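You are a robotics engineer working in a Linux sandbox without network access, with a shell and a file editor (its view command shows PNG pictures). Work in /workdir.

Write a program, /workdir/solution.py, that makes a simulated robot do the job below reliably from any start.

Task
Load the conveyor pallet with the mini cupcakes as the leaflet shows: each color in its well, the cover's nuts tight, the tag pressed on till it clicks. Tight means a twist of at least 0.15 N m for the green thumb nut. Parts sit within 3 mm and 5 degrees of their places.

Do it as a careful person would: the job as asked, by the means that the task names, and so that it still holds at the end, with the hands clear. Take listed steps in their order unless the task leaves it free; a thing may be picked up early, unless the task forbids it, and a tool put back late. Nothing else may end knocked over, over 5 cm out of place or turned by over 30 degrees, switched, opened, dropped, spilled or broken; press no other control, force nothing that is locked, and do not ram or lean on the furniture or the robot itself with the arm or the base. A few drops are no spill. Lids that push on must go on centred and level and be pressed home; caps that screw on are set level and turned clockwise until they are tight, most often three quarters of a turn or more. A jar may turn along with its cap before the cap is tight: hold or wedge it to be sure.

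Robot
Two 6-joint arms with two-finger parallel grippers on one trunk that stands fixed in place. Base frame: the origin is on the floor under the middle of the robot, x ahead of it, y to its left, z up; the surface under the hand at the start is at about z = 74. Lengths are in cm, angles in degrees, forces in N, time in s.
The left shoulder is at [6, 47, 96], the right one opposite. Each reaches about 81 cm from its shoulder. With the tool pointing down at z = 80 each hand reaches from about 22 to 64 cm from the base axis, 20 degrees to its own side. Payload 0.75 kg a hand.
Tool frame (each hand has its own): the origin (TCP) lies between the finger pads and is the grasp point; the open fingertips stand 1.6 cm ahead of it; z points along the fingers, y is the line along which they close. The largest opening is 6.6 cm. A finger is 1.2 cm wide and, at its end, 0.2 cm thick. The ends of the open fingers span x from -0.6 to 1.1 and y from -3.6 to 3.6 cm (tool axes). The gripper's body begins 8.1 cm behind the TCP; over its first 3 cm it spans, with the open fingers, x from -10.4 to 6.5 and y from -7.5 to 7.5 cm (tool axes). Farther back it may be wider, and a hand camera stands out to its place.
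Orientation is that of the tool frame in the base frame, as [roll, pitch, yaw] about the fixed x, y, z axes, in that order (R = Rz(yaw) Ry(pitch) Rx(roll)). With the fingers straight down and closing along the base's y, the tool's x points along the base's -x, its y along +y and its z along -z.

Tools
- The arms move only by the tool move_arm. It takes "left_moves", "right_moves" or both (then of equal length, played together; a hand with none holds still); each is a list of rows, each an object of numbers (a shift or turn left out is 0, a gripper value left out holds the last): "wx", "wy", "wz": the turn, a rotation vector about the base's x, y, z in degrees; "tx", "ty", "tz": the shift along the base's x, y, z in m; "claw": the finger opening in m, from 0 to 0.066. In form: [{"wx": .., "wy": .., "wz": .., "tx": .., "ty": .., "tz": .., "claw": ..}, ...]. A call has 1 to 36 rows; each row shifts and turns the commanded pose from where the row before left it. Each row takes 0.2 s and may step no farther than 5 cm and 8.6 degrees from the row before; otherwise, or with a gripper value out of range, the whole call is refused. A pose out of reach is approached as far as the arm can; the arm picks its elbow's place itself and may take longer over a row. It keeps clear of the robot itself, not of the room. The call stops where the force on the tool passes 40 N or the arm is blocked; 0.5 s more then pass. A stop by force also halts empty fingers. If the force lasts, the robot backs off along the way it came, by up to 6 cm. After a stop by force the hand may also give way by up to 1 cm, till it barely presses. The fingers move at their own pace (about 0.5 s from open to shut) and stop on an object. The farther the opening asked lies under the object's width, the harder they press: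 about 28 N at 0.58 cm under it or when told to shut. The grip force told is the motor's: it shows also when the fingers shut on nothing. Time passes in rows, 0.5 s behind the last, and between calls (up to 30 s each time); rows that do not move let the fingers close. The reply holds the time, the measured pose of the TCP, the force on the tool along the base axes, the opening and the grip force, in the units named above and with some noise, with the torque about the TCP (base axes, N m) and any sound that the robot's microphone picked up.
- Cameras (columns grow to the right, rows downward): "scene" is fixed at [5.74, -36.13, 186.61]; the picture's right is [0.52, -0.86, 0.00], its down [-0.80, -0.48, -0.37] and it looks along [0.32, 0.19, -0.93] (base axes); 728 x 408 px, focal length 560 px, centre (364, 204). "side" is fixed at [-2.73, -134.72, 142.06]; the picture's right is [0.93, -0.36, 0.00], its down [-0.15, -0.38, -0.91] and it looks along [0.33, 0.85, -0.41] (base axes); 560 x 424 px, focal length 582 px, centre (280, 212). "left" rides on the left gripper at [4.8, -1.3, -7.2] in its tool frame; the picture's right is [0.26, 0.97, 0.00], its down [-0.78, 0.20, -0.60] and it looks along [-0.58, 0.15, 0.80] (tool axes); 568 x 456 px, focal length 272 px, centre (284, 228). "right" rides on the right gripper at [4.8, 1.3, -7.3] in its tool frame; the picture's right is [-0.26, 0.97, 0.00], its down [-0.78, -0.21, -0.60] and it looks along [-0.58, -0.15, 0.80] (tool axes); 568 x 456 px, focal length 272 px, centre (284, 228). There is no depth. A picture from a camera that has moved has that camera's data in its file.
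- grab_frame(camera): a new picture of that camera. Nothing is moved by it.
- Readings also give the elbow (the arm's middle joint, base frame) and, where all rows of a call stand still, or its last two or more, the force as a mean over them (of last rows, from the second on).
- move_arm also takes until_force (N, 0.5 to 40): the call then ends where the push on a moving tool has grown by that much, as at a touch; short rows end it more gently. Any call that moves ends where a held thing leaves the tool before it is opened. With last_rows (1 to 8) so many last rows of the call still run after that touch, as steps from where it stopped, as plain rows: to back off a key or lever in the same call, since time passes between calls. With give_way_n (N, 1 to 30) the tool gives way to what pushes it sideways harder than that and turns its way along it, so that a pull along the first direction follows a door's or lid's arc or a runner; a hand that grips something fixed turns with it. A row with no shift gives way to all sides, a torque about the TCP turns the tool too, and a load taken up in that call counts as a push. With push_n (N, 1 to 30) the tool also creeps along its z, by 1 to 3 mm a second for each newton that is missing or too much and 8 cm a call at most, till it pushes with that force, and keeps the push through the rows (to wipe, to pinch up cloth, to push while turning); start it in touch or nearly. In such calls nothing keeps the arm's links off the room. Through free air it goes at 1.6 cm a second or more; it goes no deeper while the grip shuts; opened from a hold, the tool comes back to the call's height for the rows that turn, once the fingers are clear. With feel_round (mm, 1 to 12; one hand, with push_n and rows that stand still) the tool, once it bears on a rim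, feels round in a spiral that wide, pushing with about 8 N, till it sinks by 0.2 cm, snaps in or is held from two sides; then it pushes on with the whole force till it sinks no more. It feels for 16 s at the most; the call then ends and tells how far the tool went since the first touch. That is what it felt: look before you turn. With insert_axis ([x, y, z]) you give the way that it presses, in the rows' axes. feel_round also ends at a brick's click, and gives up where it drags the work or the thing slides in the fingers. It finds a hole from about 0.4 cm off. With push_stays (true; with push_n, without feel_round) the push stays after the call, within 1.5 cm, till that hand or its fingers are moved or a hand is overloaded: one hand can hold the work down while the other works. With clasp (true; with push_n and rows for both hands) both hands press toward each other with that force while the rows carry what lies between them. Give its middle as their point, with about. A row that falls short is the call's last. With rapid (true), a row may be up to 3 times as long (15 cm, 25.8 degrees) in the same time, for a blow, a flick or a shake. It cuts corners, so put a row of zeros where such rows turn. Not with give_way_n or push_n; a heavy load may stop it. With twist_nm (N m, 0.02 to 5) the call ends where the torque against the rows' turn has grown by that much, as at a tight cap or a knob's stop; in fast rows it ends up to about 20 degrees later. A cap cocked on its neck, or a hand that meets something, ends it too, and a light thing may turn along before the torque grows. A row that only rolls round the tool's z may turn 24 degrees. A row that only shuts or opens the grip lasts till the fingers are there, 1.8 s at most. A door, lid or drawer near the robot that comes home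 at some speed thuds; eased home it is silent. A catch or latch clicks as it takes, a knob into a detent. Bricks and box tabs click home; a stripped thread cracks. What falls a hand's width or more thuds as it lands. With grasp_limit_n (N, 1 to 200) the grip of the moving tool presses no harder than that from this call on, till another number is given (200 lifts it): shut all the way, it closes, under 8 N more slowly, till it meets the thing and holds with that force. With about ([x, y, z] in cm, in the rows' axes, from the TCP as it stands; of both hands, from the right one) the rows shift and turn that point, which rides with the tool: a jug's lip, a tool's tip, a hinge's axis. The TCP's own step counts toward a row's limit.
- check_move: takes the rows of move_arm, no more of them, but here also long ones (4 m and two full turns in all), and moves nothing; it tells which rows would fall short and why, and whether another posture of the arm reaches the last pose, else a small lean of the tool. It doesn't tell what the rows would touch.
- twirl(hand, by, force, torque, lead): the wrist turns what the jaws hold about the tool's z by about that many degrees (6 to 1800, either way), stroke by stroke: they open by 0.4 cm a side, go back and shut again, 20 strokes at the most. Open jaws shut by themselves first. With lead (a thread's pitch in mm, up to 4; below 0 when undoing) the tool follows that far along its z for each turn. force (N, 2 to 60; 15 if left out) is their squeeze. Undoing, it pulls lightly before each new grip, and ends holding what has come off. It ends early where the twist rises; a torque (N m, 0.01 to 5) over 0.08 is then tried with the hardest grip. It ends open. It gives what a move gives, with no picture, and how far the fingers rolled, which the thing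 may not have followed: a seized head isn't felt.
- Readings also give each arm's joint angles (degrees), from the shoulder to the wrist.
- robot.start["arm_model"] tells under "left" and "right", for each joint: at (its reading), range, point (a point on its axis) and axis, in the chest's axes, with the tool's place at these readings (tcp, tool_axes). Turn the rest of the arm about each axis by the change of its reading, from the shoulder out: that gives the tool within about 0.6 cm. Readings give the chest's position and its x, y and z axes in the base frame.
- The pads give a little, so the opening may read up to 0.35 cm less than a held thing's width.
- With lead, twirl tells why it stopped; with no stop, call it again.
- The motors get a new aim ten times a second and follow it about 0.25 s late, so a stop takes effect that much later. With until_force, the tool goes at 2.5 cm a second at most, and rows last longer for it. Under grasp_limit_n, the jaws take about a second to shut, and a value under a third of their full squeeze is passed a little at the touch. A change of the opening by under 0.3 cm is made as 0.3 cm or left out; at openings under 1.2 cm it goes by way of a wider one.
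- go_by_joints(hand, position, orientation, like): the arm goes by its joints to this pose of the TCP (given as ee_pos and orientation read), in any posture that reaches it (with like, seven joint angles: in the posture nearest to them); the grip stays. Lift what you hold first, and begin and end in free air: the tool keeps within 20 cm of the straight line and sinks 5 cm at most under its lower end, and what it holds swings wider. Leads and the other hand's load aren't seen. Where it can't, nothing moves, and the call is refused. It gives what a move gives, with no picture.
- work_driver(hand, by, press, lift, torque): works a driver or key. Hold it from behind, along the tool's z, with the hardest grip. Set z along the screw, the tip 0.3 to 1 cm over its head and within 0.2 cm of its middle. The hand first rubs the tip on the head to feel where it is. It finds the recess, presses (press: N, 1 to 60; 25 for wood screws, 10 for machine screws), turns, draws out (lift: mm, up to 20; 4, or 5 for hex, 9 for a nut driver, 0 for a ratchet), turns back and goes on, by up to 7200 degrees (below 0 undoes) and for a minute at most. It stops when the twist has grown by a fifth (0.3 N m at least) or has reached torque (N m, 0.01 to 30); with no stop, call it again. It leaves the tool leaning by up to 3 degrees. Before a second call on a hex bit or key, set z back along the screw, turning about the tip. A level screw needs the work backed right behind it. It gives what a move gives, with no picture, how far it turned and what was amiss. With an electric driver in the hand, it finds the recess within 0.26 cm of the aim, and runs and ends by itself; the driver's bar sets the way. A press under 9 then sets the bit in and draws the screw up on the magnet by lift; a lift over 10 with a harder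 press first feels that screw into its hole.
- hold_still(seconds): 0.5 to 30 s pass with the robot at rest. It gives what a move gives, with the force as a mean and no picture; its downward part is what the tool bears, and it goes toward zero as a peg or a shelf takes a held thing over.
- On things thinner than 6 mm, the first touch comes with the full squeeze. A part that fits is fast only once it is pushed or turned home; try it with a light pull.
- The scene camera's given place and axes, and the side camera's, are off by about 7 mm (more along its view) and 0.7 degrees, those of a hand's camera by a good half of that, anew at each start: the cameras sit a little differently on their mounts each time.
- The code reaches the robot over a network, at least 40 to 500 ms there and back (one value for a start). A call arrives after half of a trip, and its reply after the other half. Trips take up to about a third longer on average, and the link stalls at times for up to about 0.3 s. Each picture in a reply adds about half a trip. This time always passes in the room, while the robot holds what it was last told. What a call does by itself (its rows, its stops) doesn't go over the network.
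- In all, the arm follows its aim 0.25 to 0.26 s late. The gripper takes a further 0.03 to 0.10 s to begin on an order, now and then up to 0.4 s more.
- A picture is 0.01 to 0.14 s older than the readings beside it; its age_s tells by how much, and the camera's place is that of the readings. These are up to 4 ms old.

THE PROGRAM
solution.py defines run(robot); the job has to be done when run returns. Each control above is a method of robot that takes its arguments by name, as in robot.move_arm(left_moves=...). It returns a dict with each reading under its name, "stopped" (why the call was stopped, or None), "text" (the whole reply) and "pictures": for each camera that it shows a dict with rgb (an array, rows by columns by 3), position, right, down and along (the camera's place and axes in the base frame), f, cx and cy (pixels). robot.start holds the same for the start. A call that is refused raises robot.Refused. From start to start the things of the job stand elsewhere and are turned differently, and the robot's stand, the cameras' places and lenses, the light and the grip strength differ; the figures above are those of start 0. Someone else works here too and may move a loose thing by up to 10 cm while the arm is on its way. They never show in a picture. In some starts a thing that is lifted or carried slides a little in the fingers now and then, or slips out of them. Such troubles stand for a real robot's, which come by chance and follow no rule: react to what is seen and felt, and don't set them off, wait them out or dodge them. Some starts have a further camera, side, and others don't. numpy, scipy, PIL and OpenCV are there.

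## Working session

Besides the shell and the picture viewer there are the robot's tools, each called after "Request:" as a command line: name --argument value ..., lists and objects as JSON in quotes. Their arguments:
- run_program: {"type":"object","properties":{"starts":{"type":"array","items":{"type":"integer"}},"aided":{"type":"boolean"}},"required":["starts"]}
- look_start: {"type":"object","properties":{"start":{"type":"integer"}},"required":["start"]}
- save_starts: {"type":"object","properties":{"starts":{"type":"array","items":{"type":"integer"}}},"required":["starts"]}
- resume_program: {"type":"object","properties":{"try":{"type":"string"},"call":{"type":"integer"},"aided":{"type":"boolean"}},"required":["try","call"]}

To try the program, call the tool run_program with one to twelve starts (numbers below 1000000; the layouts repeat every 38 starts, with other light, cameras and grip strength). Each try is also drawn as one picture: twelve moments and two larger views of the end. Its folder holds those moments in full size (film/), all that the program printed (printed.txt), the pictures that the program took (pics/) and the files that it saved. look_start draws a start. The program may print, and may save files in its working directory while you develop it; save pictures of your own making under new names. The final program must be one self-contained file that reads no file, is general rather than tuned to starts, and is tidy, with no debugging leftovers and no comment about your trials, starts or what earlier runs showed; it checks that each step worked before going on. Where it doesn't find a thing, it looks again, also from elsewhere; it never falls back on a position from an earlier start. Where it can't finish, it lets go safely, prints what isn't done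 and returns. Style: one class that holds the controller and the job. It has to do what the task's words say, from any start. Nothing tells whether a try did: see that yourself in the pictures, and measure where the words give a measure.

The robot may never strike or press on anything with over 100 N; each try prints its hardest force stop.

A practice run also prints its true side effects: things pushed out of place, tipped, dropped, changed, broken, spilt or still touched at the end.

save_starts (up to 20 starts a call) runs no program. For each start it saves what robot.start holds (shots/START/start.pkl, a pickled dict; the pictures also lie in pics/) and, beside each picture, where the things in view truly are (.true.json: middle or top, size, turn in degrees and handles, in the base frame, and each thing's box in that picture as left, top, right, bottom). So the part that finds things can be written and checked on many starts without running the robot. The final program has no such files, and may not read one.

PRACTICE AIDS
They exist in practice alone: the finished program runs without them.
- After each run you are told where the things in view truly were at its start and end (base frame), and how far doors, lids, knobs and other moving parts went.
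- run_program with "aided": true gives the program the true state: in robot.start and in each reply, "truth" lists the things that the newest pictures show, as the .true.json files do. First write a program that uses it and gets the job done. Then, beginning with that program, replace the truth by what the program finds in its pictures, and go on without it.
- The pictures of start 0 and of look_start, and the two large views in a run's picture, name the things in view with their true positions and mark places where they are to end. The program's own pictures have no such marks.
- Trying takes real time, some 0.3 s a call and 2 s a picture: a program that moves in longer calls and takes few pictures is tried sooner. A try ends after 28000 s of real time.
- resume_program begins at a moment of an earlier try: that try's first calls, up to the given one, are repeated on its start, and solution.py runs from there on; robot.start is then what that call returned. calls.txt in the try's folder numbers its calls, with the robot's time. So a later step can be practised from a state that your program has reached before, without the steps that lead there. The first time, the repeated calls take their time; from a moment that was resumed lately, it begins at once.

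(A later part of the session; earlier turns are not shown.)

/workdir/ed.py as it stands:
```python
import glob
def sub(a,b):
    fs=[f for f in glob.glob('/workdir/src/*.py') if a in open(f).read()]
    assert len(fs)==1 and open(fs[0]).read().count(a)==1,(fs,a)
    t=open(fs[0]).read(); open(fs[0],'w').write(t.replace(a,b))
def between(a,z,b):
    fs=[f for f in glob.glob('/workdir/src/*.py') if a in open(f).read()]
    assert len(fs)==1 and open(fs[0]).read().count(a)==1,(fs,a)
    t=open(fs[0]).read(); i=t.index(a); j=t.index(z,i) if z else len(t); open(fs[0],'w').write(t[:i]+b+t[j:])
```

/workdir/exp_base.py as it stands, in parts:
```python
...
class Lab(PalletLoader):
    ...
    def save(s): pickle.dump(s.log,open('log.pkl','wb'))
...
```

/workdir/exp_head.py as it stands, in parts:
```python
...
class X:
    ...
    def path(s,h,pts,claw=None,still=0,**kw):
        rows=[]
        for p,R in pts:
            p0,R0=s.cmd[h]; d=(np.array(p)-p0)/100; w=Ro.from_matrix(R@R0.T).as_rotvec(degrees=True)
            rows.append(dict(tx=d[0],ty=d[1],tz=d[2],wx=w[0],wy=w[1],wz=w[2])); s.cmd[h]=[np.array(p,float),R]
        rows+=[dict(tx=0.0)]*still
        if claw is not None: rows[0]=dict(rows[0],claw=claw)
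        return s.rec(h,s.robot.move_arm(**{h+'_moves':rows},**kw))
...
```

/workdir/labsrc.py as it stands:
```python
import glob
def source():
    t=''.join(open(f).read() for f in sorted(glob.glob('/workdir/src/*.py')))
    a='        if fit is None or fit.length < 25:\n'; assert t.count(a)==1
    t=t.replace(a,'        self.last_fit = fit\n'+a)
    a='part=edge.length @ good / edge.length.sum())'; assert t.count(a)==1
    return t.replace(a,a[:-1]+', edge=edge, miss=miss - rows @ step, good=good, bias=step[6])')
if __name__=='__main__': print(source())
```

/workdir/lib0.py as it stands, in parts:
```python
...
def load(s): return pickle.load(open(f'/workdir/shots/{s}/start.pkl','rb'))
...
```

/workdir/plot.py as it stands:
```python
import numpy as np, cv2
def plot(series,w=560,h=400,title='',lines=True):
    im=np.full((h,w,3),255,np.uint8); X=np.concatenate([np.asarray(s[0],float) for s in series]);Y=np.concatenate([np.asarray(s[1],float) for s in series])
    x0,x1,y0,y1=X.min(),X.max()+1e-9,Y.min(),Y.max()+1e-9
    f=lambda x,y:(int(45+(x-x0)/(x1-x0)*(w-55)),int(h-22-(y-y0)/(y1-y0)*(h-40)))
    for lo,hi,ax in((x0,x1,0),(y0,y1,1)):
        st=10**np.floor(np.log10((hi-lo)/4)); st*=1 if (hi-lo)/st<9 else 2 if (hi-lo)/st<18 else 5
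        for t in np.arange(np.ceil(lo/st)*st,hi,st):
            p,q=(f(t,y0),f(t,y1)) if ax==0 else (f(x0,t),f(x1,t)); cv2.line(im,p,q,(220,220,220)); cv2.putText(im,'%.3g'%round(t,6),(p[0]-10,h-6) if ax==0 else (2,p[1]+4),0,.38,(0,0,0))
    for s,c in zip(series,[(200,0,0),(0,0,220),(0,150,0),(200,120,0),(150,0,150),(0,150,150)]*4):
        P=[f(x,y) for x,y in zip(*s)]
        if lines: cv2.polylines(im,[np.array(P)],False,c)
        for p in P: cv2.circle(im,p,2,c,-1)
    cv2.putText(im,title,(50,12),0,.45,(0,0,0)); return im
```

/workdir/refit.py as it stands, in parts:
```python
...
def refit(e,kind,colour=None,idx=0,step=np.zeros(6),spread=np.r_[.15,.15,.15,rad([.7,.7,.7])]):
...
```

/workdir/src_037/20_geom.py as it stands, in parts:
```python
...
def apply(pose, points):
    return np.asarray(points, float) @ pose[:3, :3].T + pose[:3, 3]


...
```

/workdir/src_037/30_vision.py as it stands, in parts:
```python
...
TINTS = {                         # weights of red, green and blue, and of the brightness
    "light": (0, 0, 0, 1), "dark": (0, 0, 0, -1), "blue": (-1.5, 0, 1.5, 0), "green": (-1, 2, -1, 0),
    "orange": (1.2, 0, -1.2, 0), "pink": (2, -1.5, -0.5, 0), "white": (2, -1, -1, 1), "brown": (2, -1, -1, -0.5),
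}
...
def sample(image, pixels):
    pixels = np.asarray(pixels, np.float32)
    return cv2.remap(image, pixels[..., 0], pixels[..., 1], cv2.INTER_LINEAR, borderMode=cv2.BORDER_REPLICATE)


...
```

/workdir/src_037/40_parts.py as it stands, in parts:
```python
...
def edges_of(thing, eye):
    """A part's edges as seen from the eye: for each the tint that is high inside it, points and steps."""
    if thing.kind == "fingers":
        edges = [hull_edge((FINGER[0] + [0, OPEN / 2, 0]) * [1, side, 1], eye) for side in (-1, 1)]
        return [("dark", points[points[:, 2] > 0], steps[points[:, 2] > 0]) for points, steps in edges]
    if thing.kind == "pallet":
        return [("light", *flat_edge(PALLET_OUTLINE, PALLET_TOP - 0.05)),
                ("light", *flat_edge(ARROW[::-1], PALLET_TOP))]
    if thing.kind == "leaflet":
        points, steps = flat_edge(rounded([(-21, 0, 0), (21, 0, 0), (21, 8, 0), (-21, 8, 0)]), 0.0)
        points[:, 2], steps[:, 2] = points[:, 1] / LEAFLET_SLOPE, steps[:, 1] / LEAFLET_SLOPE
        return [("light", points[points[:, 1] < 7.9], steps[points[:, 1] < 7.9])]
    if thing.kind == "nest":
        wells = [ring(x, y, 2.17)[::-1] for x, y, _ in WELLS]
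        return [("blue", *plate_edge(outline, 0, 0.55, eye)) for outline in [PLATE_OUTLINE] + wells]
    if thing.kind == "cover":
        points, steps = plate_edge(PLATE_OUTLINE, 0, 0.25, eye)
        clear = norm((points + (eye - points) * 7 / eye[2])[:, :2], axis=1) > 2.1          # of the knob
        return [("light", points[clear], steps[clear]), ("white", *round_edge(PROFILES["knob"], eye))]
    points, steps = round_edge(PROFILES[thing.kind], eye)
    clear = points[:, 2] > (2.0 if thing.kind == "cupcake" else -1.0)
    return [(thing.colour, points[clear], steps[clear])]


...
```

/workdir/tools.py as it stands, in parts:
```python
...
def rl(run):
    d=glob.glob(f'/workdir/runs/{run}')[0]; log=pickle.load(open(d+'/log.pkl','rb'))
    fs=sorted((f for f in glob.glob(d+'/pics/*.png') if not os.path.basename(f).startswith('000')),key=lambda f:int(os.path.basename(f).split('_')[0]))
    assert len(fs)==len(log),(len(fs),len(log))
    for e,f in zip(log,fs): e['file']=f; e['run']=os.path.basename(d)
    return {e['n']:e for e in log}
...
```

View /workdir/runs/040_start2010/film.png

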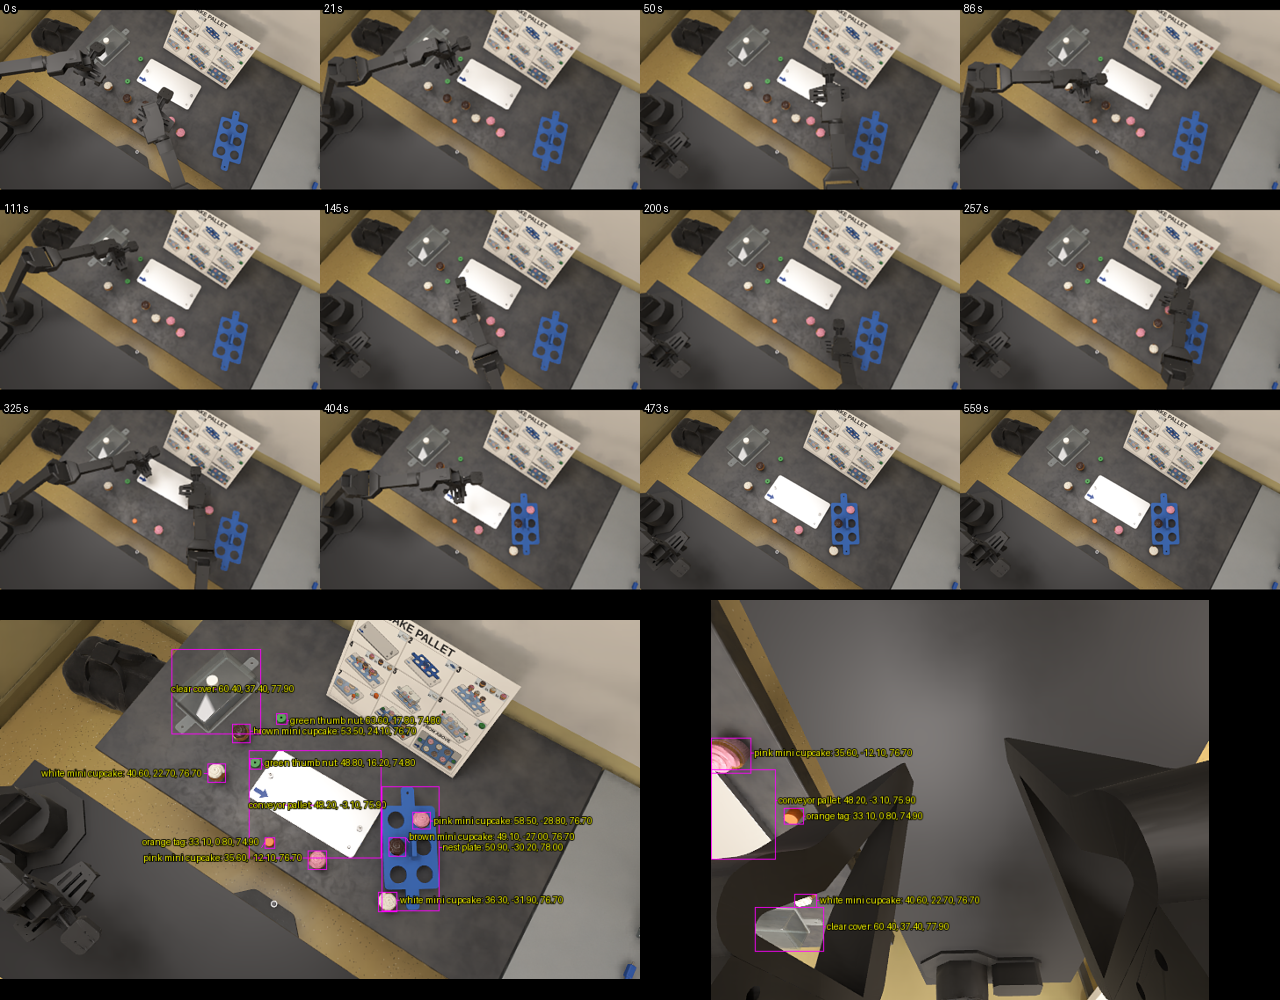

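```bash
cd /workdir && cat v.py; python3 v.py v/a.png 2 040_start2018:118,119 && python3 v.py v/b.png 2 raw 040_start2018:118,119; python3 - <<'EOF'
from PIL import Image
a,b=Image.open('/workdir/v/a.png'),Image.open('/workdir/v/b.png')
a=a.crop((0,0,a.width,int(a.height*.6))); b=b.crop((0,0,b.width,int(b.height*.6)))
o=Image.new('RGB',(a.width,a.height+b.height)); o.paste(a,(0,0)); o.paste(b,(0,a.height)); o=o.resize((int(o.width*1900/o.width),int(o.height*1900/o.width)),Image.LANCZOS); o.save('/workdir/v/a.png')
EOF
grep -H -E "left the tool|left the fingers|slid down|shifted in" runs/*/printed.txt | cut -c1-150; ls -d runs/0[2-4]* | wc -l
```

```text
# v.py out.png cols [raw] run:n,n ...
from tools import *
a=sys.argv[1:]; out,cols=a[0],int(a[1]); raw='raw' in a; ims=[]
for x in a[2:]:
    if ':' not in x: continue
    r,ns=x.split(':'); L=rl(r)
    for n in ns.split(','):
        e=px(L[int(n)])
        if raw: e['fits']=[]
        ims.append(overlay(e,1,.8,r[-7:]+' #'+n))
sheet(ims,cols,out)
runs/017_start9/printed.txt:At 112 s: the brown cupcake has left the fingers
runs/017_start9/printed.txt:At 191 s: the brown cupcake has left the fingers
runs/017_start9/printed.txt:At 227 s: the brown cupcake has left the fingers
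runs/018_start9/printed.txt:claw 4.2 159.7 4.22 0.9 stopped in row 1 (right hand): the held thing left the tool; the commanded pose is now the measure
runs/021_start10/printed.txt:At 378 s: stopped in row 4 (left hand): the held thing left the tool; the commanded pose is now the measured one
runs/021_start10/printed.txt:At 498 s: the cover has shifted in the fingers
runs/021_start10/printed.txt:At 549 s: stopped in row 5 (left hand): the held thing left the tool; the commanded pose is now the measured one
runs/021_start10/printed.txt:At 592 s: the cover has shifted in the fingers
runs/021_start24/printed.txt:At 440 s: the cover has shifted in the fingers
runs/021_start24/printed.txt:At 498 s: the cover has shifted in the fingers
runs/021_start24/printed.txt:At 558 s: the cover has shifted in the fingers
runs/021_start9/printed.txt:At 131 s: the white cupcake has shifted in the fingers
runs/021_start9/printed.txt:At 626 s: the cover has shifted in the fingers
runs/021_start9/printed.txt:At 731 s: the cover has shifted in the fingers
runs/021_start9/printed.txt:At 817 s: the cover has shifted in the fingers
runs/024_start10/printed.txt:At 257 s: stopped in row 1 (right hand): the held thing left the tool; the commanded pose is now the measured one
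runs/024_start10/printed.txt:At 281 s: stopped in row 1 (right hand): the held thing left the tool; the commanded pose is now the measured one
runs/024_start10/printed.txt:At 387 s: stopped in row 1 (right hand): the held thing left the tool; the commanded pose is now the measured one
runs/024_start10/printed.txt:At 460 s: stopped in row 1 (right hand): the held thing left the tool; the commanded pose is now the measured one
runs/024_start10/printed.txt:At 488 s: stopped in row 1 (right hand): the held thing left the tool; the commanded pose is now the measured one
runs/024_start10/printed.txt:At 577 s: stopped in row 4 (left hand): the held thing left the tool; the commanded pose is now the measured one
runs/024_start10/printed.txt:At 578 s: stopped in row 1 (left hand): the held thing left the tool; the commanded pose is now the measured one
runs/024_start12/printed.txt:At 485 s: stopped in row 4 (right hand): the held thing left the tool; the commanded pose is now the measured one
runs/024_start24/printed.txt:At 221 s: stopped in row 2 (right hand): the held thing left the tool; the commanded pose is now the measured one
runs/024_start24/printed.txt:At 254 s: stopped in row 1 (right hand): the held thing left the tool; the commanded pose is now the measured one
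runs/024_start5/printed.txt:At 170 s: stopped in row 1 (right hand): the held thing left the tool; the commanded pose is now the measured one
runs/024_start5/printed.txt:At 205 s: stopped in row 1 (right hand): the held thing left the tool; the commanded pose is now the measured one
runs/024_start5/printed.txt:At 234 s: stopped in row 1 (right hand): the held thing left the tool; the commanded pose is now the measured one
runs/024_start9/printed.txt:At 126 s: stopped in row 1 (right hand): the held thing left the tool; the commanded pose is now the measured one
runs/024_start9/printed.txt:At 163 s: stopped in row 1 (right hand): the held thing left the tool; the commanded pose is now the measured one
runs/024_start9/printed.txt:At 198 s: stopped in row 1 (right hand): the held thing left the tool; the commanded pose is now the measured one
runs/027_start1/printed.txt:At 215 s: the nest has shifted in the fingers
runs/027_start5/printed.txt:At 183 s: the pink cupcake has shifted in the fingers
runs/027_start5/printed.txt:At 195 s: stopped in row 30 (right hand): the held thing left the tool; the commanded pose is now the measured one
runs/027_start5/printed.txt:At 620 s: the brown cupcake has shifted in the fingers
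runs/027_start5/printed.txt:At 655 s: the brown cupcake has shifted in the fingers
runs/027_start5/printed.txt:At 695 s: the brown cupcake has shifted in the fingers
runs/030_start35/printed.txt:At 750 s: stopped in row 6 (left hand): the held thing left the tool; the commanded pose is now the measured one
runs/032_start1005/printed.txt:At 182 s: stopped in row 6 (right hand): the held thing left the tool; the commanded pose is now the measured one
runs/033_start1004/printed.txt:At 282 s: stopped in row 6 (right hand): the held thing left the tool; the commanded pose is now the measured one
runs/034_start46/printed.txt:At 460 s: stopped in row 4 (left hand): the held thing left the tool; the commanded pose is now the measured one
runs/034_start46/printed.txt:At 550 s: stopped in row 6 (left hand): the held thing left the tool; the commanded pose is now the measured one
runs/034_start47/printed.txt:At 898 s: the cover has slid down in the fingers
runs/035_start1008/printed.txt:At 165 s: stopped in row 5 (right hand): the held thing left the tool; the commanded pose is now the measured one
runs/035_start1008/printed.txt:At 508 s: stopped in row 6 (left hand): the held thing left the tool; the commanded pose is now the measured one
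runs/035_start1008/printed.txt:At 541 s: the cover has shifted in the fingers
runs/035_start1008/printed.txt:At 611 s: the cover has shifted in the fingers
runs/035_start1008/printed.txt:At 653 s: the cover has shifted in the fingers
runs/035_start46/printed.txt:At 550 s: stopped in row 25 (left hand): the held thing left the tool; the commanded pose is now the measured one
runs/035_start48/printed.txt:At 737 s: stopped in row 7 (left hand): the held thing left the tool; the commanded pose is now the measured one
runs/040_start2010/printed.txt:At 373 s: stopped in row 15 (right hand): the held thing left the tool; the commanded pose is now the measured one
132
```

View /workdir/v/a.png

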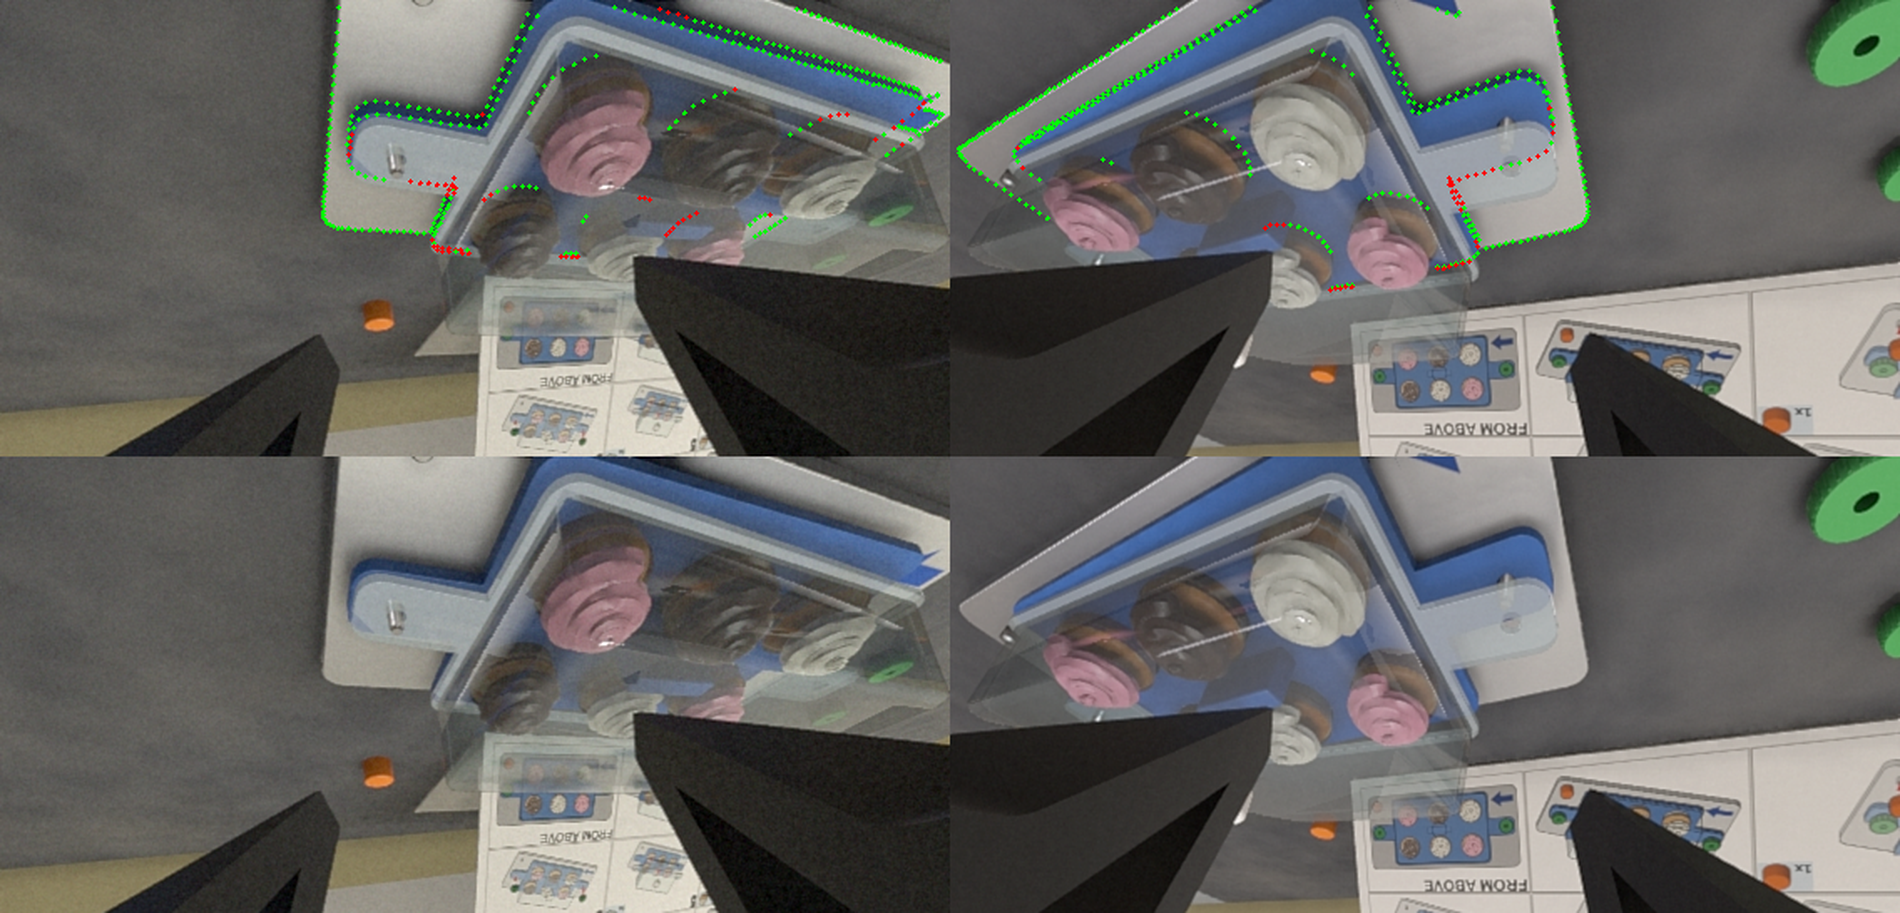

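```bash
cd /workdir && cat src/30_vision.py src/47_find.py; cat tools.py; cat refit.py; ls runs/*/log.pkl | wc -l
```

```text
# ---------------------------------------------------------------- pictures

TINTS = {                         # weights of red, green and blue, and of the brightness
    "light": (0, 0, 0, 1), "dark": (0, 0, 0, -1), "blue": (-1.5, 0, 1.5, 0), "green": (-1, 2, -1, 0),
    "orange": (1.2, 0, -1.2, 0), "pink": (2, -1.5, -0.5, 0), "white": (2, -1, -1, 1), "brown": (2, -1, -1, -0.5),
}


def project(picture, points):
    """Pixels of points given in the camera's axes."""
    depth = np.maximum(points[..., 2:], 0.5)
    return picture["f"] * points[..., :2] / depth + [picture["cx"] - 0.5, picture["cy"] - 0.5]


def sample(image, pixels):
    pixels = np.asarray(pixels, np.float32)
    return cv2.remap(image, pixels[..., 0], pixels[..., 1], cv2.INTER_LINEAR, borderMode=cv2.BORDER_REPLICATE)


def tint(rgb, name):
    """One plane of a picture in which things of the named colour stand out, on a like scale for all."""
    red, green, blue = np.moveaxis(np.asarray(rgb, np.float32), -1, 0)
    level = red + green + blue + 45
    *weights, light = TINTS[name]
    return (weights[0] * red + weights[1] * green + weights[2] * blue) / level + light * np.sqrt(level / 810)


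def ring(x, y, radius, count=None):
    count = count or max(12, int(radius * 16))
    angles = 2 * np.pi * np.arange(count) / count
    return np.stack([x + radius * np.cos(angles), y + radius * np.sin(angles)], 1)


def rounded(corners, step=0.4):
    """The outline of a polygon whose corners are given as x, y and radius, counter-clockwise."""
    corners = np.array(corners, float)
    points = []
    for before, (*corner, radius), after in zip(np.roll(corners, 1, 0), corners, np.roll(corners, -1, 0)):
        back, ahead = [(other[:2] - corner) / norm(other[:2] - corner) for other in (before, after)]
        for angle in np.linspace(0, np.pi / 2, 5 if radius else 1):
            points.append(corner + radius * (back * (1 - np.sin(angle)) + ahead * (1 - np.cos(angle))))
    return np.concatenate([np.linspace(a, b, int(np.ceil(norm(b - a) / step)), endpoint=False)
                           for a, b in zip(points, points[1:] + points[:1])])


def flat_edge(outline, z):
    """The middles and the lengthwise steps of a closed outline; the thing lies to the left of each step."""
    steps = np.roll(outline, -1, 0) - outline
    return np.c_[outline + steps / 2, np.full(len(steps), z)], np.c_[steps, np.zeros(len(steps))]


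def plate_edge(outline, low, high, eye):
    """The silhouette of a plate: its lower edge where the side faces the eye, else its upper edge."""
    points, steps = flat_edge(outline, high)
    points[(np.cross(steps, UP) * (eye - points)).sum(1) > 0, 2] = low
    return points, steps


def round_edge(profile, eye):
    """The silhouette of a convex body of revolution, given as pairs of radius and height."""
    return hull_edge(np.concatenate([np.c_[ring(0, 0, radius, 32), np.full(32, z)] for radius, z in profile]), eye)


def hull_edge(points, eye):
    """The silhouette of the convex body that the points span."""
    along = points.mean(0) - eye
    across = np.cross(along, [0.6, 0.8, 0.01])
    axes = np.array([v / norm(v) for v in (across, np.cross(along, across), along)])
    seen = (points - eye) @ axes.T
    order = cv2.convexHull((1000 * seen[:, :2] / seen[:, 2:]).astype(np.float32), clockwise=True, returnPoints=False)
    hull = points[order[:, 0]]
    hull = np.concatenate([np.linspace(a, b, int(np.ceil(norm(b - a) / 0.3)), endpoint=False)
                           for a, b in zip(hull, np.roll(hull, -1, 0))])
    steps = np.roll(hull, -1, 0) - hull
    return hull + steps / 2, steps



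# ---------------------------------------------------------------- finding things on the table

CELL = 0.5
GRID = np.stack(np.meshgrid(np.arange(5, 95, CELL), np.arange(-85, 75, CELL), indexing="ij"), -1)
WORK_AREA = (np.abs(GRID - (46, -5)) < (33, 65)).all(-1)


def top_view(picture, eye, image, z):
    """The image as it falls on a plane so high over the table; zero where the camera doesn't see."""
    pixels = project(picture, apply(inv(eye), np.dstack([GRID, np.full(GRID.shape[:2], TABLE + z)])))
    return cv2.remap(image.astype(np.float32), *np.moveaxis(pixels, -1, 0).astype(np.float32), cv2.INTER_LINEAR)


def cover_up(mask, picture, pose, solids):
    """Marks in the mask what the solids hide; the pose is theirs in the camera's axes."""
    for x, y, half_x, half_y, _, low, high in solids:
        corners = apply(pose, [(x + i * (half_x + 0.5), y + j * (half_y + 0.5), z)
                               for i in (-1, 1) for j in (-1, 1) for z in (low, high)])
        cv2.fillConvexPoly(mask, cv2.convexHull(project(picture, corners).round().astype(np.int32)), 1)


def find_by_outline(picture, eye, mask, thing):
    """The pose on the table at which a large part's outline matches best, in a list that may be empty."""
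    layers, whole = [], 0.0
    for name, points, steps in edges_of(thing, 1000 * UP):
        if thing.kind == "cover":           # its ears and its knob show best
            steps = steps * np.where((np.abs(points[:, :1]) > 11) | (points[:, 2:] > 5), 3, 1)
        levels = 2.5 * np.round(points[:, 2] / 2.5) if np.ptp(points[:, 2]) > 2 else 0 * points[:, 2] + points[0, 2]
        for z in set(levels):
            plane = cv2.GaussianBlur(top_view(picture, eye, tint(picture["rgb"], name), z), (0, 0), 0.8)
            seen = cv2.erode(top_view(picture, eye, 1 - mask, z), np.ones((5, 5))) > 0.99
            rise = np.array(np.gradient(plane)).transpose(1, 2, 0) @ [1, 1j]
            layers.append((np.fft.fft2(seen * rise / np.maximum(np.abs(rise), 0.012)),
                           points[levels == z, :2] @ [1, 1j], steps[levels == z, :2] @ [1j, -1]))
        whole += norm(steps[:, :2], axis=1).sum()
    best = ({"leaflet": 0.8, "cover": 0.52}.get(thing.kind, 0.6) * whole, [])
    for yaw in rad(np.arange(*{"pallet": (0, 360), "leaflet": (-135, -45)}.get(thing.kind, (0, 180)), 3)):
        spectrum = 0
        for rises, places, inward in layers:
            places, pattern = places * np.exp(1j * yaw) / CELL, np.zeros(GRID.shape[:2], complex)
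            np.add.at(pattern, (places.real.round().astype(int), places.imag.round().astype(int)), inward)
            spectrum = spectrum + rises * np.fft.fft2(pattern * np.exp(1j * yaw)).conj()
        score = np.fft.ifft2(spectrum).real * WORK_AREA * (thing.kind != "leaflet" or GRID[..., 0] > 45)
        if score.max() > best[0]:
            best = (score.max(), [upright([*GRID[np.unravel_index(score.argmax(), score.shape)], TABLE], yaw)])
    return best[1]


def find_by_colour(picture, eye, mask, thing):
    """The poses on the table of round patches of a small part's colour and size, the best first."""
    rgb = cv2.GaussianBlur(picture["rgb"].astype(np.float32), (0, 0), 0.7) + 1
    near = (np.abs(GRID - (45, -8)) < (20, 45)).all(-1) & (top_view(picture, eye, 1 - mask, 0) > 0.99)
    table = top_view(picture, eye, rgb, 0)[near]
    if len(table) < 500:
        return []
    rgb /= np.median(table[np.argsort(table.sum(1))[len(table) // 5:len(table) // 2]], 0)
    level, (least, most, *hue) = rgb.mean(2), COLOURS[thing.colour]
    stray = norm(-np.diff(rgb, axis=2) / level[..., None] - hue, axis=2) / (0.03 + 0.05 * least + 0.2 * norm(hue))
    likeness = np.exp(-0.5 * (stray ** 2 + (np.log(level / np.clip(level, least, most)) / 0.2) ** 2)) * (1 - mask)
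    radius, z = {"cupcake": (2.0, 3.8), "nut": (1.3, 1.2), "tag": (1.2, 1.3)}[thing.kind]
    away = CELL * norm(np.mgrid[-8:9, -8:9], axis=0)
    disc, around = away < 0.85 * radius, np.abs(away - radius - 1.1) < 0.4
    score = cv2.filter2D(top_view(picture, eye, likeness, z), -1, disc / disc.sum() - 1.5 * around / around.sum())
    score *= WORK_AREA
    poses = []
    while score.max() > 0.42 and len(poses) < 6:
        distance = norm(GRID - GRID[np.unravel_index(score.argmax(), score.shape)], axis=2)
        weight = np.maximum(score - 0.6 * score.max(), 0) * (distance < radius)
        poses.append(upright([*(GRID * weight[..., None]).sum((0, 1)) / weight.sum(), TABLE]))
        score[distance < 1.6 * radius] = 0
    return poses
import glob,pickle,sys
import labsrc; exec(labsrc.source())
from an import grid
from scipy import ndimage as ndi
from plot import plot
np.set_printoptions(suppress=True,precision=2,linewidth=200)
def rlog(run): return pickle.load(open(glob.glob(f'/workdir/runs/{run}')[0]+'/log.pkl','rb'))
def views_of(log,kind,tag=None,k=0):
    out=[]
    for e in log:
        if e['cam'] in HANDS and (tag is None or e['tag']==tag):
            P=[p for kk,c,p in e['things'] if kk==kind][k]
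            out.append((e['pic'],inv(e['eye'])@P,finger_mask(e['pic'],inv(e['tools'][e['cam']])@e['eye'],e['reply'][e['cam']+'_grip_width'])))
    return out
def ticks(im,x0,x1,y0,y1,res,txt=''):
    st=.5 if x1-x0<7 else 1
    for x in np.arange(np.ceil(x0/st)*st,x1,st): X=int((x-x0)*res); cv2.line(im,(X,0),(X,6),(255,0,0)); cv2.putText(im,'%g'%x,(X-10,16),0,.33,(255,0,0))
    for y in np.arange(np.ceil(y0/st)*st,y1,st): Y=int((y1-y)*res); cv2.line(im,(0,Y),(6,Y),(255,0,0)); cv2.putText(im,'%g'%y,(8,Y+3),0,.33,(255,0,0))
    cv2.putText(im,txt,(40,im.shape[0]-5),0,.4,(255,255,0)); return im
def stack(views,z,x0,x1,y0,y1,res,maxd=35,grad=False,gain=1,plane='xy'):
    u,v=np.meshgrid(x0+(np.arange(int((x1-x0)*res))+.5)/res,y1-(np.arange(int((y1-y0)*res))+.5)/res)
    X=np.stack({'xy':[u,v,0*u+z],'xz':[u,0*u+z,v],'yz':[0*u+z,u,v]}[plane],-1); acc=0;W=1e-6
    for p,M,mask in views:
        C=apply(M,X); q=project(p,C); w=(sample(np.pad(1-mask[1:-1,1:-1],1).astype(np.float32),q)>.99)&(norm(C,axis=-1)<maxd)&(C[...,2]>1)
        im=cv2.remap(p['rgb'],*np.moveaxis(q.astype(np.float32),-1,0),cv2.INTER_CUBIC).astype(np.float32)
        if grad:
            g=np.sqrt(im.mean(2)+10); g=np.hypot(ndi.gaussian_filter(g,1.5,order=(0,1)),ndi.gaussian_filter(g,1.5,order=(1,0))); im=np.repeat((g*res/grad).clip(0,1)[...,None]*400,3,2)
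        acc=acc+im*w[...,None];W=W+w[...,None]
    return ticks((gain*acc/W).clip(0,255).astype(np.uint8).copy(),x0,x1,y0,y1,res,'%s %g'%(plane,z))
def overlay(e,S=1,gamma=.7,label=''):
    im=cv2.resize((255*(e['pic']['rgb']/255.)**gamma).astype(np.uint8),None,fx=S,fy=S,interpolation=cv2.INTER_CUBIC)
    for kind,ok,f in e.get('fits',[]):
        if f:
            for u,g in zip(f[0],f[1]): cv2.circle(im,tuple(int(round(x*4)) for x in (u+.5)*S-.5),4,((0,255,0) if ok else (255,255,0)) if g else (255,0,0),-1,shift=2)
    cv2.putText(im,label+' '+e['tag']+' '+e['cam'],(4,im.shape[0]-6),0,.45,(255,255,0))
    return im
import os
from PIL import Image
def rl(run):
    d=glob.glob(f'/workdir/runs/{run}')[0]; log=pickle.load(open(d+'/log.pkl','rb'))
    fs=sorted((f for f in glob.glob(d+'/pics/*.png') if not os.path.basename(f).startswith('000')),key=lambda f:int(os.path.basename(f).split('_')[0]))
    assert len(fs)==len(log),(len(fs),len(log))
    for e,f in zip(log,fs): e['file']=f; e['run']=os.path.basename(d)
    return {e['n']:e for e in log}
def px(e):
    if 'rgb' not in e['pic']: e['pic']['rgb']=np.array(Image.open(e['file']).convert('RGB'))
    return e
def sheet(ims,cols,name):
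    h=max(i.shape[0] for i in ims); w=max(i.shape[1] for i in ims); rows=-(-len(ims)//cols)
    out=np.zeros((rows*h,cols*w,3),np.uint8)
    for k,i in enumerate(ims): out[k//cols*h:k//cols*h+i.shape[0],k%cols*w:k%cols*w+i.shape[1]]=i
    Image.fromarray(out).save(name)
# refit.py out cols kind run:n,n
from tools import *
def refit(e,kind,colour=None,idx=0,step=np.zeros(6),spread=np.r_[.15,.15,.15,rad([.7,.7,.7])]):
    px(e); T=[t for t in e['things'] if t[0]==kind and (colour is None or t[1]==colour)][idx]
    thing=SimpleNamespace(kind=kind,colour=T[1]); others=[(k,inv(p)) for k,c,p in e['things'] if p is not T[2]]
    mask=finger_mask(e['pic'],inv(e['tools'][e['cam']])@e['eye'],e['opening'][e['cam']]) if e['cam'] in HANDS else np.zeros(e['pic']['rgb'].shape[:2],np.uint8)
    hid=lambda points,pixels,pose:(mask[tuple(pixels.round().astype(int).T[::-1])]>0)|obscured(thing,apply(e['eye']@pose,points),e['eye'][:3,3],others)
    P=inv(e['eye'])@T[2]
    f=fit_edges(e['pic'],thing,P@nudge(step),np.diag(spread**2),hid)
    if f: f.off=own_step(P,f.pose)
    return f
if __name__=='__main__':
    import time
    a=sys.argv[1:]; ims=[]
    for x in a[3:]:
        r,ns=x.split(':'); L=rl(r)
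        for n in ns.split(','):
            e=L[int(n)]; t=time.time(); f=refit(e,a[2])
            e['fits']=[(a[2],True,f and (f.edge.pixels,f.good))]
            print(x[:11],n,e['cam'],f and 'p%.2f l%d s%.0f'%(f.part,f.length,f.surprise),f and (f.off*[1,1,1,57,57,57]),'%.1fs'%(time.time()-t))
            ims.append(overlay(e,1,.8,r[-7:]+' #'+n))
    sheet(ims,int(a[1]),a[0])
122
```

```bash
cd /workdir && python3 - <<'EOF'
from ed import *
sub('''    "light": (0, 0, 0, 1), "dark": (0, 0, 0, -1), "blue": (-1.5, 0, 1.5, 0), "green": (-1, 2, -1, 0),
    "orange": (1.2, 0, -1.2, 0), "pink": (2, -1.5, -0.5, 0), "white": (2, -1, -1, 1), "brown": (2, -1, -1, -0.5),
''','''    "light": (0, 0, 0, 1), "pale": (0, 0, 0, 1), "dark": (0, 0, 0, -1), "blue": (-1.5, 0, 1.5, 0),
    "green": (-1, 2, -1, 0), "orange": (1.2, 0, -1.2, 0), "pink": (2, -1.5, -0.5, 0), "white": (2, -1, -1, 1),
    "brown": (2, -1, -1, -0.5),
''')
sub('''    *weights, light = TINTS[name]
''','''    *weights, light = TINTS[name]
    if name == "pale":              # deep blue counts as dark, however it is lit
        light = np.clip(2 - 8 * (blue - red) / level, 0, 1)
''')
sub('''        return [("light", points[clear], steps[clear]), ("white"''','''        return [("pale", points[clear], steps[clear]), ("white"''')
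EOF
cat > cv1.py <<'EOF'
# refit of all cover sightings with the old and new tint
import refit as R, sys, glob, os, pickle, numpy as np
from tools import rl, px, apply, inv, norm, rad
import tools
new=tools.tint
old=lambda rgb,name: new(rgb,'light' if name=='pale' else name)
out=[]
for d in sys.argv[2:]:
  for d in sorted(glob.glob('runs/'+d)):
    if not os.path.exists(d+'/log.pkl'): continue
    try: L=rl(os.path.basename(d))
    except AssertionError: continue
    k=0
    for n,e in L.items():
        if not any(f[0]=='cover' for f in e['fits']) or e['cam'] not in('left','right'): continue
        T={a['name']:a for a in e['truth'] or []}
        if 'clear cover' not in T or not any(t[0]=='cover' for t in e['things']): continue
        k+=1
        tag=e['tag'].split('<')[0]
        if tag in('ear_height','reach_for') and k%3: continue
        r=dict(run=e['run'],n=n,tag=tag,true=T['clear cover']['centre'],tilt=T['clear cover']['tilt'],ok=[f[1] for f in e['fits'] if f[0]=='cover'][-1])
        P=[t[2] for t in e['things'] if t[0]=='pallet'][0]
        base=apply(P,[0,0,1.9])-T['conveyor pallet']['centre'] if 'conveyor pallet' in T else None
        for name,f in(('old',old),('new',new)):
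            tools.tint=f
            g=R.refit(e,'cover')
            r[name]=g and (g.part,g.length,g.surprise,None if base is None else apply(e['eye']@g.pose,[0,0,3.9])-r['true']-base)
        e['pic'].pop('rgb',None); out.append(r)
pickle.dump(out,open(sys.argv[1],'wb'))
EOF
(timeout 550 python3 cv1.py v/c0.pkl "040*" "039*" "036*" & timeout 550 python3 cv1.py v/c1.pkl "035*" "034_start4*"; wait)
cat > cv2_.py <<'EOF'
import pickle,numpy as np,collections
np.set_printoptions(suppress=True,precision=2,linewidth=200)
R=sum((pickle.load(open(f'v/c{i}.pkl','rb')) for i in(0,1)),[])
for tag in sorted({r['tag'] for r in R}):
    S=[r for r in R if r['tag']==tag and r['old'] and r['new'] and r['old'][1]>25]
    if not S: continue
    for k in('old','new'):
        p=np.array([r[k][0] for r in S]); E=np.array([r[k][3] for r in S if r[k][3] is not None and r['ok'] and np.abs(r['old'][3]).max()<.5] or [np.zeros(3)])
        print(tag,len(S),k,'part',np.percentile(p,[2,10,50]),'bad',(p<.6).sum(),'mean',E.mean(0),'sd',E.std(0))
for r in R:
    if r['old'] and r['new'] and abs(r['old'][0]-r['new'][0])>.17: print(r['run'],r['n'],r['tag'],r['ok'],r['true'],r['tilt'],'old %.2f'%r['old'][0],r['old'][3],'new %.2f'%r['new'][0],r['new'][3])
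EOF
python3 cv2_.py
```

```text
check_seat 36 old part [0.81 0.88 0.95] bad 0 mean [ 0.06 -0.02  0.01] sd [0.08 0.07 0.07]
check_seat 36 new part [0.87 0.93 0.96] bad 0 mean [-0.02 -0.03  0.  ] sd [0.05 0.04 0.03]
ear_height 122 old part [0.77 0.82 0.94] bad 0 mean [-0.02 -0.06  0.03] sd [0.08 0.08 0.11]
ear_height 122 new part [0.88 0.92 0.97] bad 0 mean [-0.05 -0.05  0.01] sd [0.06 0.06 0.09]
reach_for 69 old part [0.72 0.76 0.89] bad 0 mean [-0.11  0.02 -0.  ] sd [0.22 0.12 0.08]
reach_for 69 new part [0.72 0.76 0.89] bad 0 mean [-0.11  0.02  0.  ] sd [0.22 0.12 0.09]
recheck 40 old part [0.27 0.51 0.83] bad 9 mean [ 0.07  0.09 -0.06] sd [0.1  0.15 0.16]
recheck 40 new part [0.23 0.43 0.83] bad 10 mean [ 0.09  0.08 -0.06] sd [0.09 0.18 0.21]
set_down 25 old part [0.74 0.76 0.96] bad 0 mean [-0.2   0.05  0.02] sd [0.19 0.09 0.02]
set_down 25 new part [0.74 0.76 0.96] bad 0 mean [-0.2   0.05  0.02] sd [0.19 0.09 0.02]
sits 36 old part [0.74 0.84 0.93] bad 0 mean [ 0.01 -0.02 -0.05] sd [0.08 0.08 0.11]
sits 36 new part [0.92 0.93 0.96] bad 0 mean [ 0.   -0.   -0.05] sd [0.07 0.04 0.1 ]
watch 113 old part [0.72 0.76 0.89] bad 1 mean [-0.15  0.03 -0.01] sd [0.22 0.09 0.05]
watch 113 new part [0.72 0.76 0.89] bad 1 mean [-0.15  0.03 -0.01] sd [0.22 0.09 0.05]
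withdraw 5 old part [0.18 0.4  0.87] bad 1 mean [-0.14  0.07  0.05] sd [0.11 0.08 0.03]
withdraw 5 new part [0.18 0.4  0.87] bad 1 mean [-0.14  0.07  0.05] sd [0.11 0.08 0.03]
040_start2018 119 sits True [45.6, 1.7, 81.2] 3 old 0.73 [-0.53 -0.3  -0.72] new 0.98 [ 0.03 -0.11 -0.25]
040_start2119 162 ear_height True [44.9, -6.5, 80.5] 0 old 0.92 [-0.07 -0.05  0.05] new 0.74 [ 0.05 -0.07 -0.01]
040_start2125 152 sits True [45.7, -5.3, 81.2] 3 old 0.74 [ 0.04 -0.11 -0.16] new 0.94 [ 0.02  0.01 -0.09]
040_start2131 158 ear_height True [43.3, -0.3, 80.6] 0 old 0.80 [-0.04 -0.01  0.11] new 0.98 [-0.11 -0.02  0.09]
036_start47 126 ear_height True [41.1, -5.0, 83.2] 1 old 0.77 [ 0.15 -0.06 -0.03] new 0.95 [-0.05  0.03  0.03]
036_start53 157 check_seat True [46.2, -4.9, 80.5] 0 old 0.95 [-0.06 -0.07 -0.01] new 0.74 [ 0.06 -0.05  0.01]
036_start62 102 recheck False [43.9, -4.3, 81.6] 15 old 0.67 [ 1.4  -0.09 -0.95] new 0.22 [ 1.17  0.03 -0.97]
036_start62 103 recheck False [43.9, -4.3, 81.6] 15 old 0.55 [ 1.21 -0.06 -0.74] new 0.34 [ 1.2  -0.07 -0.76]
036_start62 104 recheck False [43.9, -4.3, 81.6] 15 old 0.63 [ 1.47 -0.28 -0.91] new 0.23 [ 1.06 -0.71 -1.06]
036_start65 123 recheck True [44.6, 1.4, 81.2] 2 old 0.51 [-0.23 -0.23 -0.02] new 0.72 [ 0.16 -0.48  0.44]
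035_start1010 205 ear_height True [45.8, -2.9, 82.1] 1 old 0.82 [-0.   -0.07  0.17] new 0.99 [-0.04 -0.06  0.02]
035_start46 107 ear_height True [45.1, -3.4, 81.8] 1 old 0.78 [-0.04 -0.22  0.17] new 0.97 [-0.13 -0.16  0.16]
035_start46 200 ear_height True [45.2, -3.5, 80.8] 1 old 0.79 [ 0.04  0.01 -0.03] new 0.98 [-0.02 -0.04 -0.11]
035_start47 208 ear_height True [41.5, -4.9, 81.3] 3 old 0.76 [ 0.04 -0.07  0.16] new 0.97 [-0.01 -0.09  0.  ]
035_start48 156 check_seat True [45.3, -6.7, 80.5] 0 old 0.81 [ 0.09  0.03 -0.01] new 0.99 [-0.09  0.01  0.01]
034_start47 130 ear_height True [41.3, -4.9, 81.3] 2 old 0.73 [0.06 0.03 0.14] new 0.97 [ 0.   -0.06  0.01]
034_start47 174 ear_height True [41.3, -5.0, 81.0] 0 old 0.78 [ 0.19 -0.21  0.01] new 0.97 [-0.02 -0.07 -0.02]
```

```bash
cd /workdir && python3 refit.py v/a.png 2 cover 040_start2119:162 036_start53:157 && cat > cv3.py <<'EOF'
from tools import *
import refit as R
for d in sorted(glob.glob('runs/040*')+glob.glob('runs/03[456]*')):
    if not os.path.exists(d+'/log.pkl'): continue
    try: L=rl(os.path.basename(d))
    except AssertionError: continue
    E=[e for e in L.values() if e['tag'].split('<')[0] in('sits','check_seat') and any(f[0]=='cover' and f[1] for f in e['fits'])][-2:]
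    for e in E:
        f=R.refit(e,'cover'); m=f.edge.names=='pale'; rgb=e['pic']['rgb'].astype(np.float32); b=(rgb[...,2]-rgb[...,0])/(rgb.sum(2)+45)
        ins=sample(b,(f.edge.pixels-2.5*f.edge.out)[m][:,None])[:,0]; ou=sample(b,(f.edge.pixels+2.5*f.edge.out)[m][:,None])[:,0]
        print(e['run'],e['n'],e['cam'],'%.2f'%f.part,'in',np.percentile(ins,[10,50,90]),'out',np.percentile(ou,[10,50,90]))
EOF
python3 cv3.py; python3 - <<'EOF'
from PIL import Image
a=Image.open('/workdir/v/a.png'); a=a.crop((0,0,a.width,int(a.height*.6))); a.resize((1900,int(a.height*1900/a.width)),Image.LANCZOS).save('/workdir/v/a.png')
EOF
```

```text
040_start21 162 left p0.74 l460 s3 [ 0.    0.09 -0.05 -0.37  0.41 -0.97] 0.3s
036_start53 157 left p0.74 l489 s3 [ 0.06 -0.11  0.    0.4  -0.53 -0.93] 0.3s
034_start1001 132 right 0.92 in [0.03 0.07 0.13] out [0.01 0.21 0.27]
034_start1004 191 right 0.91 in [0.03 0.06 0.11] out [0.01 0.07 0.26]
034_start1004 213 right 0.91 in [0.03 0.06 0.11] out [0.01 0.02 0.26]
034_start1008 104 right 0.97 in [0.02 0.06 0.09] out [0.01 0.17 0.24]
034_start1010 146 right 0.93 in [0.03 0.09 0.15] out [0.01 0.15 0.27]
034_start29 162 right 0.96 in [0.03 0.05 0.07] out [-0.    0.06  0.22]
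034_start29 184 right 0.92 in [0.03 0.05 0.08] out [-0.01  0.09  0.23]
034_start46 116 right 0.97 in [0.04 0.08 0.13] out [0.03 0.22 0.26]
034_start47 155 right 0.93 in [0.02 0.09 0.13] out [-0.    0.18  0.24]
034_start47 177 right 0.95 in [0.02 0.09 0.12] out [-0.01  0.15  0.21]
034_start48 221 right 0.99 in [0.05 0.08 0.11] out [0.02 0.18 0.27]
034_start48 247 right 0.98 in [0.05 0.08 0.12] out [0.02 0.17 0.26]
035_start1001 198 right 0.94 in [0.03 0.06 0.11] out [0.01 0.1  0.24]
035_start1001 220 right 0.94 in [0.03 0.05 0.08] out [0.   0.08 0.22]
035_start1008 109 right 0.96 in [0.02 0.05 0.09] out [0.   0.12 0.26]
035_start1010 190 right 0.96 in [0.04 0.09 0.13] out [0.01 0.13 0.2 ]
035_start1010 234 right 0.95 in [0.03 0.1  0.14] out [0.01 0.15 0.24]
035_start46 201 right 0.93 in [0.04 0.1  0.15] out [0.02 0.23 0.26]
035_start46 223 right 0.94 in [0.04 0.11 0.14] out [0.02 0.21 0.27]
035_start47 185 right 0.93 in [0.02 0.07 0.14] out [-0.01  0.11  0.25]
035_start47 215 right 0.96 in [0.02 0.08 0.12] out [-0.    0.12  0.21]
035_start48 178 right 0.99 in [0.06 0.08 0.12] out [0.02 0.2  0.27]
035_start48 200 right 0.99 in [0.04 0.09 0.12] out [0.02 0.24 0.28]
036_start53 157 left 0.74 in [0.07 0.12 0.16] out [0.05 0.2  0.26]
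040_start2018 118 right 0.93 in [0.   0.03 0.04] out [-0.01  0.2   0.21]
040_start2018 119 left 0.98 in [0.02 0.04 0.05] out [0.   0.25 0.29]
040_start2101 156 right 0.97 in [0.02 0.09 0.1 ] out [-0.    0.2   0.26]
040_start2101 157 left 0.96 in [0.03 0.07 0.09] out [0.01 0.09 0.2 ]
040_start2107 145 left 0.94 in [0.07 0.1  0.15] out [0.04 0.1  0.28]
040_start2107 146 right 0.99 in [0.06 0.1  0.13] out [0.04 0.1  0.28]
040_start2113 163 left 0.96 in [0.02 0.11 0.13] out [0.   0.21 0.26]
040_start2113 164 right 0.97 in [0.04 0.08 0.12] out [0.02 0.19 0.27]
040_start2119 163 left 0.93 in [0.07 0.11 0.2 ] out [0.05 0.16 0.25]
040_start2119 164 right 0.97 in [0.05 0.07 0.08] out [0.   0.02 0.12]
040_start2125 171 left 0.92 in [0.05 0.1  0.14] out [0.02 0.17 0.24]
040_start2125 172 right 0.95 in [0.09 0.13 0.17] out [0.06 0.13 0.27]
040_start2131 161 left 0.96 in [0.03 0.1  0.14] out [-0.    0.22  0.26]
040_start2131 162 right 0.99 in [0.03 0.07 0.12] out [0.01 0.15 0.23]
```

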